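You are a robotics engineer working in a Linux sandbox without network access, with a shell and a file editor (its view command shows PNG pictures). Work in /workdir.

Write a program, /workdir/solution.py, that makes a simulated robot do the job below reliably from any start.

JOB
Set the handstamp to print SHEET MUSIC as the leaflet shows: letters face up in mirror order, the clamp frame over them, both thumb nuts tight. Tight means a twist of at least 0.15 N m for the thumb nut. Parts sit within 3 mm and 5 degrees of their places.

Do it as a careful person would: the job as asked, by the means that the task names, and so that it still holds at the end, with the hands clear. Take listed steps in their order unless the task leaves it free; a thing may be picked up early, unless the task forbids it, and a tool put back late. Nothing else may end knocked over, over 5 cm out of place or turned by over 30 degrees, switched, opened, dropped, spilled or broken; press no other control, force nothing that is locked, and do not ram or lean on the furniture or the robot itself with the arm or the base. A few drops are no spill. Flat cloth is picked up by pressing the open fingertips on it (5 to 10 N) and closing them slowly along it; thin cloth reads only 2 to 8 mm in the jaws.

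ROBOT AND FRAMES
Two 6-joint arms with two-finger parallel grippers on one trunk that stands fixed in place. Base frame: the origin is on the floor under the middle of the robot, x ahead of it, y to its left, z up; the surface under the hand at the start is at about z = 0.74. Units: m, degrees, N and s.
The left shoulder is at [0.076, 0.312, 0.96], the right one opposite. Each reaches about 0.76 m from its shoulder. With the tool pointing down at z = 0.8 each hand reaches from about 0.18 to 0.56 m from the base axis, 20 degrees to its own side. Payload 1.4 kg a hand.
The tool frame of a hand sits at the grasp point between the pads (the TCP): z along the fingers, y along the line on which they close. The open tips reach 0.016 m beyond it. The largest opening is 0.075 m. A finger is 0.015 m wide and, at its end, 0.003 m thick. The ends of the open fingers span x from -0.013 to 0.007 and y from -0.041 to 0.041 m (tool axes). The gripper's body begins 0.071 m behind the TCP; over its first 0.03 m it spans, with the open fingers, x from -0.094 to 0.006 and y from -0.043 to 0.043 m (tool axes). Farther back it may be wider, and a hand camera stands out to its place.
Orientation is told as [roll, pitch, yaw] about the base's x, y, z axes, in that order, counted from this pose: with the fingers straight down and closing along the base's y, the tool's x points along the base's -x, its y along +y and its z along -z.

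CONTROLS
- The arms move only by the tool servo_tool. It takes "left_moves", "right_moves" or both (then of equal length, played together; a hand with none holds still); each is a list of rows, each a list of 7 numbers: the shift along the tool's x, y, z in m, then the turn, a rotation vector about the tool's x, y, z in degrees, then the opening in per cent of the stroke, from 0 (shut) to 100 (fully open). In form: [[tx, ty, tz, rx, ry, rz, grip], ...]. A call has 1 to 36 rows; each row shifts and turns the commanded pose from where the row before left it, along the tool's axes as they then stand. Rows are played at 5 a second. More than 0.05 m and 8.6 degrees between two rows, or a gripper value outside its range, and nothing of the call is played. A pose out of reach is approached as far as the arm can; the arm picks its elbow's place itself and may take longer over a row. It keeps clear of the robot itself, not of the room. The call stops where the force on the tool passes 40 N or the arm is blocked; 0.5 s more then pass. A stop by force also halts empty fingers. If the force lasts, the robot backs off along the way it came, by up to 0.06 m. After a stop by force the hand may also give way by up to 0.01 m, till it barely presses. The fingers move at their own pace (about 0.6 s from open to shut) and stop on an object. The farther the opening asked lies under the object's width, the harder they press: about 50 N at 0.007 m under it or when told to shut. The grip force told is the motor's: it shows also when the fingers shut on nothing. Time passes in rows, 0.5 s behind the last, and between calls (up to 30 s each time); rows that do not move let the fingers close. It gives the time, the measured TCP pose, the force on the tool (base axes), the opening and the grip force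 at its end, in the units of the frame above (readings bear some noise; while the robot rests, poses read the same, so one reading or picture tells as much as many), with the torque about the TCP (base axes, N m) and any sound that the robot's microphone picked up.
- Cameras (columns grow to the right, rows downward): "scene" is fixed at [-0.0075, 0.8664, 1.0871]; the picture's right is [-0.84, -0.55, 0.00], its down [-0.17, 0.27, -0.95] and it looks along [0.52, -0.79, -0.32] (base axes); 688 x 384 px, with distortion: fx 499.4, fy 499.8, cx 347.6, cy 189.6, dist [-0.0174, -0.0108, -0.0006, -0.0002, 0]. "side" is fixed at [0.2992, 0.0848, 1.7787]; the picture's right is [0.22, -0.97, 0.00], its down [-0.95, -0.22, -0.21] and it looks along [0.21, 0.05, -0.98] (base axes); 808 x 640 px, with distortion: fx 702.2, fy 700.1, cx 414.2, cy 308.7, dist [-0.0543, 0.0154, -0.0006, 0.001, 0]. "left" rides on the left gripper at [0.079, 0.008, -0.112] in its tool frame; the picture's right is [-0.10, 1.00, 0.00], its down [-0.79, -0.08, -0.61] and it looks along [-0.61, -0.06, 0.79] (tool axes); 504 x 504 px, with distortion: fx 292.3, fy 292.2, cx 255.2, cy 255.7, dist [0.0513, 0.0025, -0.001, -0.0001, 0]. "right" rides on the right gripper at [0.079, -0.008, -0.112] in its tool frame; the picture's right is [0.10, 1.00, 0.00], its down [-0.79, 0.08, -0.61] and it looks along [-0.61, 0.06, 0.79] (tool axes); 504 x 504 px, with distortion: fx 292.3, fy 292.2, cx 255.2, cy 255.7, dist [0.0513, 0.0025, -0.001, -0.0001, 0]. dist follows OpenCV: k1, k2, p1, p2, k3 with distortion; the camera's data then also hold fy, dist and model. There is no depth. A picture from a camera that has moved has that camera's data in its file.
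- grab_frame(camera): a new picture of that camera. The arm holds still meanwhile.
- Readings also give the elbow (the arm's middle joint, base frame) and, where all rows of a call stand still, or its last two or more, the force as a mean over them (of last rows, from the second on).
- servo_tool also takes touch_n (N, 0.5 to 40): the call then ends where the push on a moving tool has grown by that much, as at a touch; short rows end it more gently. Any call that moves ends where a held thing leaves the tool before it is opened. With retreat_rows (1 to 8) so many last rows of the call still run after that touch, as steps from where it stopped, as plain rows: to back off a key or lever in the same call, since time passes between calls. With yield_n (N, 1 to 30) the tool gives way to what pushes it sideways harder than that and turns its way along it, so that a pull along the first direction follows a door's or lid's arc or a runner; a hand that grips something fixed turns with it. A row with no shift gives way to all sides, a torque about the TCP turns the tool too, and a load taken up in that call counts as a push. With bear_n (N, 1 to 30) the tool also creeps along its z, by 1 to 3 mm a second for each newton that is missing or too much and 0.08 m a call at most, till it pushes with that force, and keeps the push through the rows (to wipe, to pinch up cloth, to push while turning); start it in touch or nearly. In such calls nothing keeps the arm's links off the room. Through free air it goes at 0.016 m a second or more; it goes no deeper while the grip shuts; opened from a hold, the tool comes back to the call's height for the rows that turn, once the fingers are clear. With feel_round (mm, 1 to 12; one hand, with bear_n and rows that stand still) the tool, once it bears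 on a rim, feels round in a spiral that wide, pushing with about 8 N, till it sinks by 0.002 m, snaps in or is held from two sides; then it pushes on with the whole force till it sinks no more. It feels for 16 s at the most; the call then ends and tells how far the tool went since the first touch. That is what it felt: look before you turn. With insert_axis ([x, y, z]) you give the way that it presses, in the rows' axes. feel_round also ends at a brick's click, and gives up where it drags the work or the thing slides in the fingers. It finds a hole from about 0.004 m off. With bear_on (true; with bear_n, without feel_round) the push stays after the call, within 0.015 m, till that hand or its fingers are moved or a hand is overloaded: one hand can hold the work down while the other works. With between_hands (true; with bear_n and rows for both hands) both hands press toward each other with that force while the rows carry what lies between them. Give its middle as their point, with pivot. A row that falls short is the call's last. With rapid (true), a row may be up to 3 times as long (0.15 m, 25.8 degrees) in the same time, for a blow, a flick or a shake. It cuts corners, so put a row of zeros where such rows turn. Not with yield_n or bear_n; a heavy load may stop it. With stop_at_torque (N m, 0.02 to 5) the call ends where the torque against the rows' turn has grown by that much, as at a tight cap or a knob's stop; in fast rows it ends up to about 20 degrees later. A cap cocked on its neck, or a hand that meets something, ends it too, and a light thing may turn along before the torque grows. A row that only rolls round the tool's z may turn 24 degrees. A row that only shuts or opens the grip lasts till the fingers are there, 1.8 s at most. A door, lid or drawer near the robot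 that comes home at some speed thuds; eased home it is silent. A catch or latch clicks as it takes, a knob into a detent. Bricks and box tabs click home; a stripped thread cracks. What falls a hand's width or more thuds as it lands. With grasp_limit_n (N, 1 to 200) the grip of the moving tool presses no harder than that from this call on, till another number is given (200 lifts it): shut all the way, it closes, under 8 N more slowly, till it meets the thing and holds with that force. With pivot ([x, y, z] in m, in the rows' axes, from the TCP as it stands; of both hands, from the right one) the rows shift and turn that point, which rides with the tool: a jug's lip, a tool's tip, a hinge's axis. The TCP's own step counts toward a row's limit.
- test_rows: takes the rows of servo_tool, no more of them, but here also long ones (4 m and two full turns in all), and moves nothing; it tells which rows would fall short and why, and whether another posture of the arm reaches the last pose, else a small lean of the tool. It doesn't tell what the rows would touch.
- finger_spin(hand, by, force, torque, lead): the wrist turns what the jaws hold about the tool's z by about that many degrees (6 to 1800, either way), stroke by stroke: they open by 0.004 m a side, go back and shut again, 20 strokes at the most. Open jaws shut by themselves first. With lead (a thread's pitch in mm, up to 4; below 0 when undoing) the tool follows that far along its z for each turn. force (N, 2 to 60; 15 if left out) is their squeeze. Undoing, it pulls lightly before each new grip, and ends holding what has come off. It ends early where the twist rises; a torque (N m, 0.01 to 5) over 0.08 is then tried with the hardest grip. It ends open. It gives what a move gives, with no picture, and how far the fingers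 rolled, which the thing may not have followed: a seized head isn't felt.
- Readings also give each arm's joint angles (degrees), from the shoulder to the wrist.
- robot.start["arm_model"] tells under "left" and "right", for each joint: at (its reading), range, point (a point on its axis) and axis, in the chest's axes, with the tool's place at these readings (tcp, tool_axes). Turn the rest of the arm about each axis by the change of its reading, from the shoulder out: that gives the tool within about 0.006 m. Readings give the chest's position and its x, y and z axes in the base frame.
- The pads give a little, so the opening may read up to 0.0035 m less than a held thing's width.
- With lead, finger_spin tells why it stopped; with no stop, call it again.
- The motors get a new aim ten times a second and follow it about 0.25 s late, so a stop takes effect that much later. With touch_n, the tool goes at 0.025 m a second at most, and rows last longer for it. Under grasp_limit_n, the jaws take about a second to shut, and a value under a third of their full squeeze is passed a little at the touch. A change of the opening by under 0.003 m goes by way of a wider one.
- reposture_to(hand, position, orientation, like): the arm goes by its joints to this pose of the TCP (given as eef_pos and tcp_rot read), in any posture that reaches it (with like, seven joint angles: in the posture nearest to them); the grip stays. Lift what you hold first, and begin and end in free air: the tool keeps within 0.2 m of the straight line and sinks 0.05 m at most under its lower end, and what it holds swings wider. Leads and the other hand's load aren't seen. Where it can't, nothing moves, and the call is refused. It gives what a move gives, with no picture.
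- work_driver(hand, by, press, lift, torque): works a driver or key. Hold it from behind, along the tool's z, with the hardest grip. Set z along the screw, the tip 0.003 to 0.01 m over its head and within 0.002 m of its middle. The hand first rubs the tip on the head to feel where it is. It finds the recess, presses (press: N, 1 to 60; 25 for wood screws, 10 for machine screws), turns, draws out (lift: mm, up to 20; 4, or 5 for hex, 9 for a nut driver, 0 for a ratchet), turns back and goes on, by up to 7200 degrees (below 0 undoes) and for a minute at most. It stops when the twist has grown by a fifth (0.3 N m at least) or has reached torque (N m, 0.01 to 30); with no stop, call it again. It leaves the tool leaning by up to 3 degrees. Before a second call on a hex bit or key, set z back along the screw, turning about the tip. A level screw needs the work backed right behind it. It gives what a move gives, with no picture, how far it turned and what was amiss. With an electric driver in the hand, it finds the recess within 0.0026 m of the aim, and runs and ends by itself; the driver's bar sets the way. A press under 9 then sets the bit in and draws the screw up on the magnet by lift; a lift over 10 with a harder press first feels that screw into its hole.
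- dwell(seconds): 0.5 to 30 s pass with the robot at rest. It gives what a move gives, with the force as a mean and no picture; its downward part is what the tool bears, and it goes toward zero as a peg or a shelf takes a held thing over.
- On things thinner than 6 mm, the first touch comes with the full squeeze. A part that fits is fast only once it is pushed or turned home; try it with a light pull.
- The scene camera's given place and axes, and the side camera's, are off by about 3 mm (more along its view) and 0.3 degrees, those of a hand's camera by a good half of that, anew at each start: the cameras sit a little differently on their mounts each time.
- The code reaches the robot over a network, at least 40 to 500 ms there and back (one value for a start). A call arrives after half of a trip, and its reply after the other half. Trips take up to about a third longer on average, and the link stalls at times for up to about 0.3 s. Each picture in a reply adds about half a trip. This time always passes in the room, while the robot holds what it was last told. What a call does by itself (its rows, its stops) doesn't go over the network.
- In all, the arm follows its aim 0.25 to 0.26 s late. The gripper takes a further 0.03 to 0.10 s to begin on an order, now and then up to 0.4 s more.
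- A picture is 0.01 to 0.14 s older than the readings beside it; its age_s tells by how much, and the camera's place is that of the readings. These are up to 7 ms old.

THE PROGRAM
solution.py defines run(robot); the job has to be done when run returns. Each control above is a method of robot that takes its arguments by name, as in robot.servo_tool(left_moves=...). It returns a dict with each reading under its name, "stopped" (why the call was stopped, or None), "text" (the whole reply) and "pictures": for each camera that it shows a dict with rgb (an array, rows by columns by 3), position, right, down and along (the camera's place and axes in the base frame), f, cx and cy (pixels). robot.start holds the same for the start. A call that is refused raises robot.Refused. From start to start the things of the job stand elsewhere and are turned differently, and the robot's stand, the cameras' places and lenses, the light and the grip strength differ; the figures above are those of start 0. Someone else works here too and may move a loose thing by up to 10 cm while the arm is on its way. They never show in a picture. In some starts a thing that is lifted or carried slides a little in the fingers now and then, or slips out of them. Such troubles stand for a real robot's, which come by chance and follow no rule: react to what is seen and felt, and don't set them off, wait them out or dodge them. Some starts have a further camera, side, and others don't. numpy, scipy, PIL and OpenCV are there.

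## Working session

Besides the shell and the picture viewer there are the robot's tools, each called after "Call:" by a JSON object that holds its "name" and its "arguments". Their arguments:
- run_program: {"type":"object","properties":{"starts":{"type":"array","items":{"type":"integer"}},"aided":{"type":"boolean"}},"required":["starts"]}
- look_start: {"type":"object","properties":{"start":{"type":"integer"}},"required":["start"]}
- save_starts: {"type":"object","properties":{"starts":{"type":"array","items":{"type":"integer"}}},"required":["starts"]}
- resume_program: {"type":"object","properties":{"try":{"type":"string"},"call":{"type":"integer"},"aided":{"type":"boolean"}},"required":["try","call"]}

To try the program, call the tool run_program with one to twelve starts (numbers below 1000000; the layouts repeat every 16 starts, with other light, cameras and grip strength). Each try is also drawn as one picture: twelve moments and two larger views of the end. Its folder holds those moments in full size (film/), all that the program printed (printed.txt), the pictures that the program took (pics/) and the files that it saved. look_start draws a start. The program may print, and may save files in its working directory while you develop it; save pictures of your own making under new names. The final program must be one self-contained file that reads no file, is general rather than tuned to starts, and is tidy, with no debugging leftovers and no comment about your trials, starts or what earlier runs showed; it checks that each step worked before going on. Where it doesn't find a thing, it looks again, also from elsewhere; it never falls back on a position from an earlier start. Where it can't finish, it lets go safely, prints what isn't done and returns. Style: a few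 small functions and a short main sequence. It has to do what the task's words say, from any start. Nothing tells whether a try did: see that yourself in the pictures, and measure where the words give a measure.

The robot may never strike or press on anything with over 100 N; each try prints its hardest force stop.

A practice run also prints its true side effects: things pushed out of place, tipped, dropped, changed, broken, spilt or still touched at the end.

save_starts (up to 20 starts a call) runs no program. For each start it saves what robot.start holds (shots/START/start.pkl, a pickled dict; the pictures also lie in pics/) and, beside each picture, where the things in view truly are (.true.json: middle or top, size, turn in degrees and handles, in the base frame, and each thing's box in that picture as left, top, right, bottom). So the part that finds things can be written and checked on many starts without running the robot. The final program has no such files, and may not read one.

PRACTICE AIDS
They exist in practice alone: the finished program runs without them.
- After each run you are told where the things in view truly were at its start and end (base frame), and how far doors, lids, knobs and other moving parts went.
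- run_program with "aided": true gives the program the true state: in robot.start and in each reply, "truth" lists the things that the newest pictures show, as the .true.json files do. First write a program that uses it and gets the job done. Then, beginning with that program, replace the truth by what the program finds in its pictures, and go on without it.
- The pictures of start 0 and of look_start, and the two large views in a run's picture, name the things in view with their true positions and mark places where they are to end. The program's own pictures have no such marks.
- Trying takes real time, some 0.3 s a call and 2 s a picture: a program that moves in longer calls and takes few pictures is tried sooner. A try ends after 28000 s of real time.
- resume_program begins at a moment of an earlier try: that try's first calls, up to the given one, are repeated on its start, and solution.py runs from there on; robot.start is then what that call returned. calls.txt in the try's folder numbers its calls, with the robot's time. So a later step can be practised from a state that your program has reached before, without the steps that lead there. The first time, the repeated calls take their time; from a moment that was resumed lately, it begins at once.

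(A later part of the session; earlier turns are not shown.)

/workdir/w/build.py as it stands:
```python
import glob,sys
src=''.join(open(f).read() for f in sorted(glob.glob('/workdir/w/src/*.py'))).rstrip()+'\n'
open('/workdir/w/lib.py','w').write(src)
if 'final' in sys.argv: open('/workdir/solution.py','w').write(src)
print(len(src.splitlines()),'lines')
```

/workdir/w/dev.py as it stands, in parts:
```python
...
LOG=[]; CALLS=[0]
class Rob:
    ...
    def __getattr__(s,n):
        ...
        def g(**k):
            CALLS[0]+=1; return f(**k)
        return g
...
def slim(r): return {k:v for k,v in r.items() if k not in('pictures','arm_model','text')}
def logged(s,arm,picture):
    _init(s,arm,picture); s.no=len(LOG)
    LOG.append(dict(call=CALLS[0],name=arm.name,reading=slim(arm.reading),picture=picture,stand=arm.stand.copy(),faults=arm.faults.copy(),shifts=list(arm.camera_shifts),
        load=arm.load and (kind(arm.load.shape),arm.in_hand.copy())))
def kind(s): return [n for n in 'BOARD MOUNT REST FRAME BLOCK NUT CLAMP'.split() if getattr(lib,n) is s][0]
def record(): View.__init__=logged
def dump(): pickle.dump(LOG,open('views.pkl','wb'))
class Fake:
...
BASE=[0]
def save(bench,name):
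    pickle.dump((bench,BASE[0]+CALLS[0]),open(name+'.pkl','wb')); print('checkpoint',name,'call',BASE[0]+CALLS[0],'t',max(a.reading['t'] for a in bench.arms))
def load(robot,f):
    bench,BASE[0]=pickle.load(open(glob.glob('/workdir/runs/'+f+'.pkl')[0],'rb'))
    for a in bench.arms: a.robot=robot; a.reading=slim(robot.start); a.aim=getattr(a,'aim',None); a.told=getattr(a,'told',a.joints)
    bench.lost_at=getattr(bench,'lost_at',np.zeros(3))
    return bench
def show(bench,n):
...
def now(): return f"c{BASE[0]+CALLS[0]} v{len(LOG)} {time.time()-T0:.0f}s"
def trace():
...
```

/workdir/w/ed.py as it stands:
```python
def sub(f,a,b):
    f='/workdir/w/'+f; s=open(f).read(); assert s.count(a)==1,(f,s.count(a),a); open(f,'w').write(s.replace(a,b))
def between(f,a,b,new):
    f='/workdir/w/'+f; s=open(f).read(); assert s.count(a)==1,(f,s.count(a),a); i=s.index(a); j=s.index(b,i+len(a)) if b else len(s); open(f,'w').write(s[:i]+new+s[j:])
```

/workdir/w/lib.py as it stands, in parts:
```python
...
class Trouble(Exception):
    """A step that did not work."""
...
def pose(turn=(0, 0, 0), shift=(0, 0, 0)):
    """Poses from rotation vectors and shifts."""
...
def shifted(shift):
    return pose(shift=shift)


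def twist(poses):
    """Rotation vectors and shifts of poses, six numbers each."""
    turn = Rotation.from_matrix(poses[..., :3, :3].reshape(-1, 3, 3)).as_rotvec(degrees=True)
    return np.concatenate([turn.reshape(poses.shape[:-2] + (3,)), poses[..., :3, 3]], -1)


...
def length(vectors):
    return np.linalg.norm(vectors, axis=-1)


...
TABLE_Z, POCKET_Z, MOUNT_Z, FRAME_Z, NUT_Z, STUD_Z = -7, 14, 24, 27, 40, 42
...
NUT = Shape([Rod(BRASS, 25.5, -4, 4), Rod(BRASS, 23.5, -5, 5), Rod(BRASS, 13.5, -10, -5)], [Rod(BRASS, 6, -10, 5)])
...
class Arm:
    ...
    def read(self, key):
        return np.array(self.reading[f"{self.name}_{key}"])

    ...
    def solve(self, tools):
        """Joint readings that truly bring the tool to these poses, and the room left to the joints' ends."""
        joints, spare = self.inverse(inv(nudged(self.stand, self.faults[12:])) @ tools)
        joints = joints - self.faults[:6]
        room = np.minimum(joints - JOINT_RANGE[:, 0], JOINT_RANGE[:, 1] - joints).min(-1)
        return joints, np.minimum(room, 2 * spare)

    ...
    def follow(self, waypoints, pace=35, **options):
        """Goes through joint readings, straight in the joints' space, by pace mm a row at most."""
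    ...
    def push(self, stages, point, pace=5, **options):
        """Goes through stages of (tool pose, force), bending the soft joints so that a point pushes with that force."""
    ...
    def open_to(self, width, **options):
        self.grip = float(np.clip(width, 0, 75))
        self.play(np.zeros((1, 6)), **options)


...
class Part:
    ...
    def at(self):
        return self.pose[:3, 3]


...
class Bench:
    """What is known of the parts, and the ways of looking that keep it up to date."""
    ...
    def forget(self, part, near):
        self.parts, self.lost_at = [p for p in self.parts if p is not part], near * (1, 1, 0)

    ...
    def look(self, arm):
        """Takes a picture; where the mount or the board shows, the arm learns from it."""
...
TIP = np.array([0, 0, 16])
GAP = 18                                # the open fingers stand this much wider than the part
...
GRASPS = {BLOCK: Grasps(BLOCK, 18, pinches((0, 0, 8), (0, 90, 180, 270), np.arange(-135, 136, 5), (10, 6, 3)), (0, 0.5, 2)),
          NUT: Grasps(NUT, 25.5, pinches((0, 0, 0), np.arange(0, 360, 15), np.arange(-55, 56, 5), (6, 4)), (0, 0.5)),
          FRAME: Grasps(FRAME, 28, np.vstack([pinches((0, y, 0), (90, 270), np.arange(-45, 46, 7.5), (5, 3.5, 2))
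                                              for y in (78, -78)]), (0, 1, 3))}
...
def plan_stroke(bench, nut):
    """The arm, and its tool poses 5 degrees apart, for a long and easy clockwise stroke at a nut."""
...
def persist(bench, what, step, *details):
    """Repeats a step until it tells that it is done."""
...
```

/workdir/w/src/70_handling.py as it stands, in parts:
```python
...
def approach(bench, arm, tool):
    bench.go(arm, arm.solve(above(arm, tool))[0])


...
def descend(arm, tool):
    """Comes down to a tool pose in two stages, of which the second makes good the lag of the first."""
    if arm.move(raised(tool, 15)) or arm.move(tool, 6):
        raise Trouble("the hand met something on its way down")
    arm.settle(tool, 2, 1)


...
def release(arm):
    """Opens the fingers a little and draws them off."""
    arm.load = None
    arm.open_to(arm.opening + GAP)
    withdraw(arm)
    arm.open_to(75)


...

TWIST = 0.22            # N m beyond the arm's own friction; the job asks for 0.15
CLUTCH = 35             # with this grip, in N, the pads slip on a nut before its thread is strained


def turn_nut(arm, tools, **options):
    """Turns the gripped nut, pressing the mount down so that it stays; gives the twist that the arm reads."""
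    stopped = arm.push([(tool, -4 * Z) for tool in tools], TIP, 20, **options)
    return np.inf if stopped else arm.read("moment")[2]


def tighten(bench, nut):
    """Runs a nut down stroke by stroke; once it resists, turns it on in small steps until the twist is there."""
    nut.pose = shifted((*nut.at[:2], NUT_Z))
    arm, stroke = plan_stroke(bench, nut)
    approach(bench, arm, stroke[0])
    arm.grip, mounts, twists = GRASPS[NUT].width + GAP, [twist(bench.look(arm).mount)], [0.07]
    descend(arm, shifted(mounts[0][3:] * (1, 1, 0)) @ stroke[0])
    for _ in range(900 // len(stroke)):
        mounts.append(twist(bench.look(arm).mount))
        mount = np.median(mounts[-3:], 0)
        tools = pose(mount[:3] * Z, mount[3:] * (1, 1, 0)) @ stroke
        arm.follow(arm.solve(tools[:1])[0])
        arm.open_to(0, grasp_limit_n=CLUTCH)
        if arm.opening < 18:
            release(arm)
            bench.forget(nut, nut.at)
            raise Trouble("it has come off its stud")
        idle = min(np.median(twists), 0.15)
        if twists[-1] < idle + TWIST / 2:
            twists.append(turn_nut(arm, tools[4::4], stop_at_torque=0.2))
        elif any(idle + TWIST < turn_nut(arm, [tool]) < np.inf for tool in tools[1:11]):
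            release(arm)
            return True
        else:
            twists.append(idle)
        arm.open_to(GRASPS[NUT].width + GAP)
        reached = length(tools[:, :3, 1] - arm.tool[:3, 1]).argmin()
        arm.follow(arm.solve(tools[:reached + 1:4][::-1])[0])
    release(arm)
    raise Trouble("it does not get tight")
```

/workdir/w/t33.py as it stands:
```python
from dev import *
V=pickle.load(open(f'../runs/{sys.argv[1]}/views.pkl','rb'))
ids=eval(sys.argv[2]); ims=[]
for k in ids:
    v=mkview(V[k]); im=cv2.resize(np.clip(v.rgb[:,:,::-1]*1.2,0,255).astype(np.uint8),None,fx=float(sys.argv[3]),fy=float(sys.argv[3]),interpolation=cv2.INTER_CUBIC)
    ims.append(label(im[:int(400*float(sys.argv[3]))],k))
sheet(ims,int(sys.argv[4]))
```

```bash
cd /workdir/w; python3 - <<'EOF'
from ed import *
between('src/70_handling.py',"TWIST = 0.22",None,'''TWIST = 0.22            # N m beyond the arm's own friction; the job asks for 0.15
CLUTCH = 42             # with this grip, in N, the pads slip on a nut before its thread is strained


def turn_nut(arm, tools, **options):
    """Turns the gripped nut, pressing the mount down so that it stays; gives the twist that the arm reads."""
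    stopped = arm.push([(tool, -5 * Z) for tool in tools], TIP, 20, **options)
    return np.inf if stopped else arm.read("moment")[2]


def pull_up(arm, tools, idle):
    """Turns a nut that resists on in small steps; tells whether the twist grew enough."""
    most = 0
    for tool in tools:
        most = max(most, np.nan_to_num(turn_nut(arm, [tool]), posinf=0) - idle)
        if most > 1.5 * TWIST:
            break
    return most > TWIST


def tighten(bench, nut):
    """Runs a nut down stroke by stroke until it is tight."""
    nut.pose = shifted((*nut.at[:2], NUT_Z))
    arm, stroke = plan_stroke(bench, nut)
    approach(bench, arm, stroke[0])
    arm.grip, mounts, twists = GRASPS[NUT].width + GAP, [twist(bench.look(arm).mount)], [0.07]
    descend(arm, shifted(mounts[0][3:] * (1, 1, 0)) @ stroke[0])
    for _ in range(900 // len(stroke)):
        mounts.append(twist(bench.look(arm).mount))
        turn, shift = np.split(np.median(mounts[-3:], 0), 2)
        tools = pose(turn * Z, (shift - np.clip(shift, -1, 1)) * (1, 1, 0)) @ stroke
        arm.follow(arm.solve(tools[:1])[0])
        arm.open_to(0, grasp_limit_n=CLUTCH)
        if arm.opening < 18:
            release(arm)
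            bench.forget(nut, nut.at)
            raise Trouble("it has come off its stud")
        idle = min(np.median(twists), 0.15)
        if twists[-1] < idle + TWIST / 2:
            twists.append(turn_nut(arm, tools[4::4], stop_at_torque=0.2))
        elif pull_up(arm, tools[1:11], idle):
            release(arm)
            return True
        else:
            twists.append(idle)
        arm.open_to(GRASPS[NUT].width + GAP)
        reached = length(tools[:, :3, 1] - arm.tool[:3, 1]).argmin()
        arm.follow(arm.solve(tools[:reached + 1:4][::-1])[0])
    release(arm)
    raise Trouble("it does not get tight")
''')
sub('dev.py',"""    LOG.append(dict(call=CALLS[0],name=arm.name,reading=slim(arm.reading),picture=picture,stand=arm.stand.copy(),faults=arm.faults.copy(),shifts=list(arm.camera_shifts),
        load=arm.load and (kind(arm.load.shape),arm.in_hand.copy())))""",
"""    os.makedirs('views',exist_ok=True); LOG.append(0)
    pickle.dump(dict(call=BASE[0]+CALLS[0],name=arm.name,reading=slim(arm.reading),picture=picture,stand=arm.stand.copy(),faults=arm.faults.copy(),shifts=list(arm.camera_shifts),
        load=arm.load and (kind(arm.load.shape),arm.in_hand.copy()),bench=BENCH[0]),open(f'views/{s.no}.pkl','wb'))
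BENCH=[None]
class Views:
    def __init__(s,run): s.d=glob.glob(f'/workdir/runs/{run}')[0]; s.old=pickle.load(open(s.d+'/views.pkl','rb')) if os.path.exists(s.d+'/views.pkl') else None
    def __len__(s): return len(s.old or os.listdir(s.d+'/views'))
    def __getitem__(s,k): return s.old[k] if s.old else pickle.load(open(f'{s.d}/views/{k%len(s)}.pkl','rb'))""")
sub('dev.py',"def dump(): pickle.dump(LOG,open('views.pkl','wb'))","def dump(): pass")
sub('dev.py',"            CALLS[0]+=1; return f(**k)","""            CALLS[0]+=1; r=f(**k)
            for key in r:
                if ('sound' in key or 'heard' in key) and r[key]: print(now(),'SOUND',r[key],flush=True)
            if r.get('stopped') and 'torque grew' not in r['stopped']: print(now(),'STOP',r['stopped'][:110],flush=True)
            return r""")
sub('dev.py',"    bench.lost_at=getattr(bench,'lost_at',np.zeros(3))\n","    BENCH[0]=bench\n")
sub('dev.py',"print('checkpoint',name,'call',BASE[0]+CALLS[0],'t',max(a.reading['t'] for a in bench.arms))","print('==',name,'call',BASE[0]+CALLS[0],'t',max(a.reading['t'] for a in bench.arms),'cpu',round(time.process_time()),flush=True)")
sub('dev.py',"def save(bench,name):\n","def save(bench,name):\n    for a in bench.arms: a.reading=slim(a.reading)\n")
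open('/workdir/w/dev.py','a').write('''
def logging(name,fmt):
    f=getattr(lib,name)
    def g(*a,**k):
        r=f(*a,**k); t=fmt(r,*a)
        if t: print(now(),t,flush=True)
        return r
    setattr(lib,name,g)
def full(robot,resume=None,upto=99):
    """the whole job with logs in log.txt; only the program's own prints and a summary go to the reply"""
    import builtins,traceback
    robot=Rob(robot); record(); trace(); out=sys.stdout; sys.stdout=open('log.txt','w')
    def tell(*a): print(now(),*a,flush=True); print(now(),*a,file=out)
    lib.print=tell
    logging('turn_nut',lambda r,arm,tools:f"turn {len(tools)} {r:.2f} op {arm.opening:.1f} {arm.tool[:3,3].round(1)}")
    logging('check_hold',lambda r,b,arm:f"  held {twist(r[0]).round(1)} mount {twist(r[1])[2:].round(1)} op {arm.opening:.1f}")
    n=[0]; init=Bench.__init__; persist=lib.persist; cal=Bench.calibrate; sur=Bench.survey
    def init2(s,robot):
        if resume: s.__dict__.update(load(robot,resume).__dict__)
        else: init(s,robot)
        BENCH[0]=s
    Bench.__init__=init2
    first=int(resume.split('step')[1]) if resume else 0
    if resume: Bench.calibrate=lambda s,a:None; Bench.survey=lambda s:setattr(Bench,'survey',sur)
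    def persist2(b,what,*a):
        n[0]+=1
        if n[0]-1<first or n[0]-1>=upto: return
        save(b,f'step{n[0]-1}'); print(what,'|',' '.join(f"{p.letter or kind(p.shape)[0].lower()}{p.at[:2].round().astype(int)}" for p in b.parts if not p.done))
        return persist(b,what,*a)
    lib.persist=persist2
    try: lib.run(robot); save(BENCH[0],'end')
    except Exception: tell(traceback.format_exc()[-700:])
    sys.stdout.flush(); sys.stdout=out
''')
sub('t33.py',"pickle.load(open(f'../runs/{sys.argv[1]}/views.pkl','rb'))","Views(sys.argv[1])")
EOF
python3 build.py; grep -n "sound\|heard" -r ../runs/0*/printed.txt | head -3; cd ..; cat > solution.py <<'EOF'
import os; os.environ['OMP_NUM_THREADS']='1'; os.environ['OPENBLAS_NUM_THREADS']='1'
import sys; sys.path.insert(0,'/workdir/w')
from dev import *
def run(robot): full(robot)
EOF
```

```text
1431 lines
```

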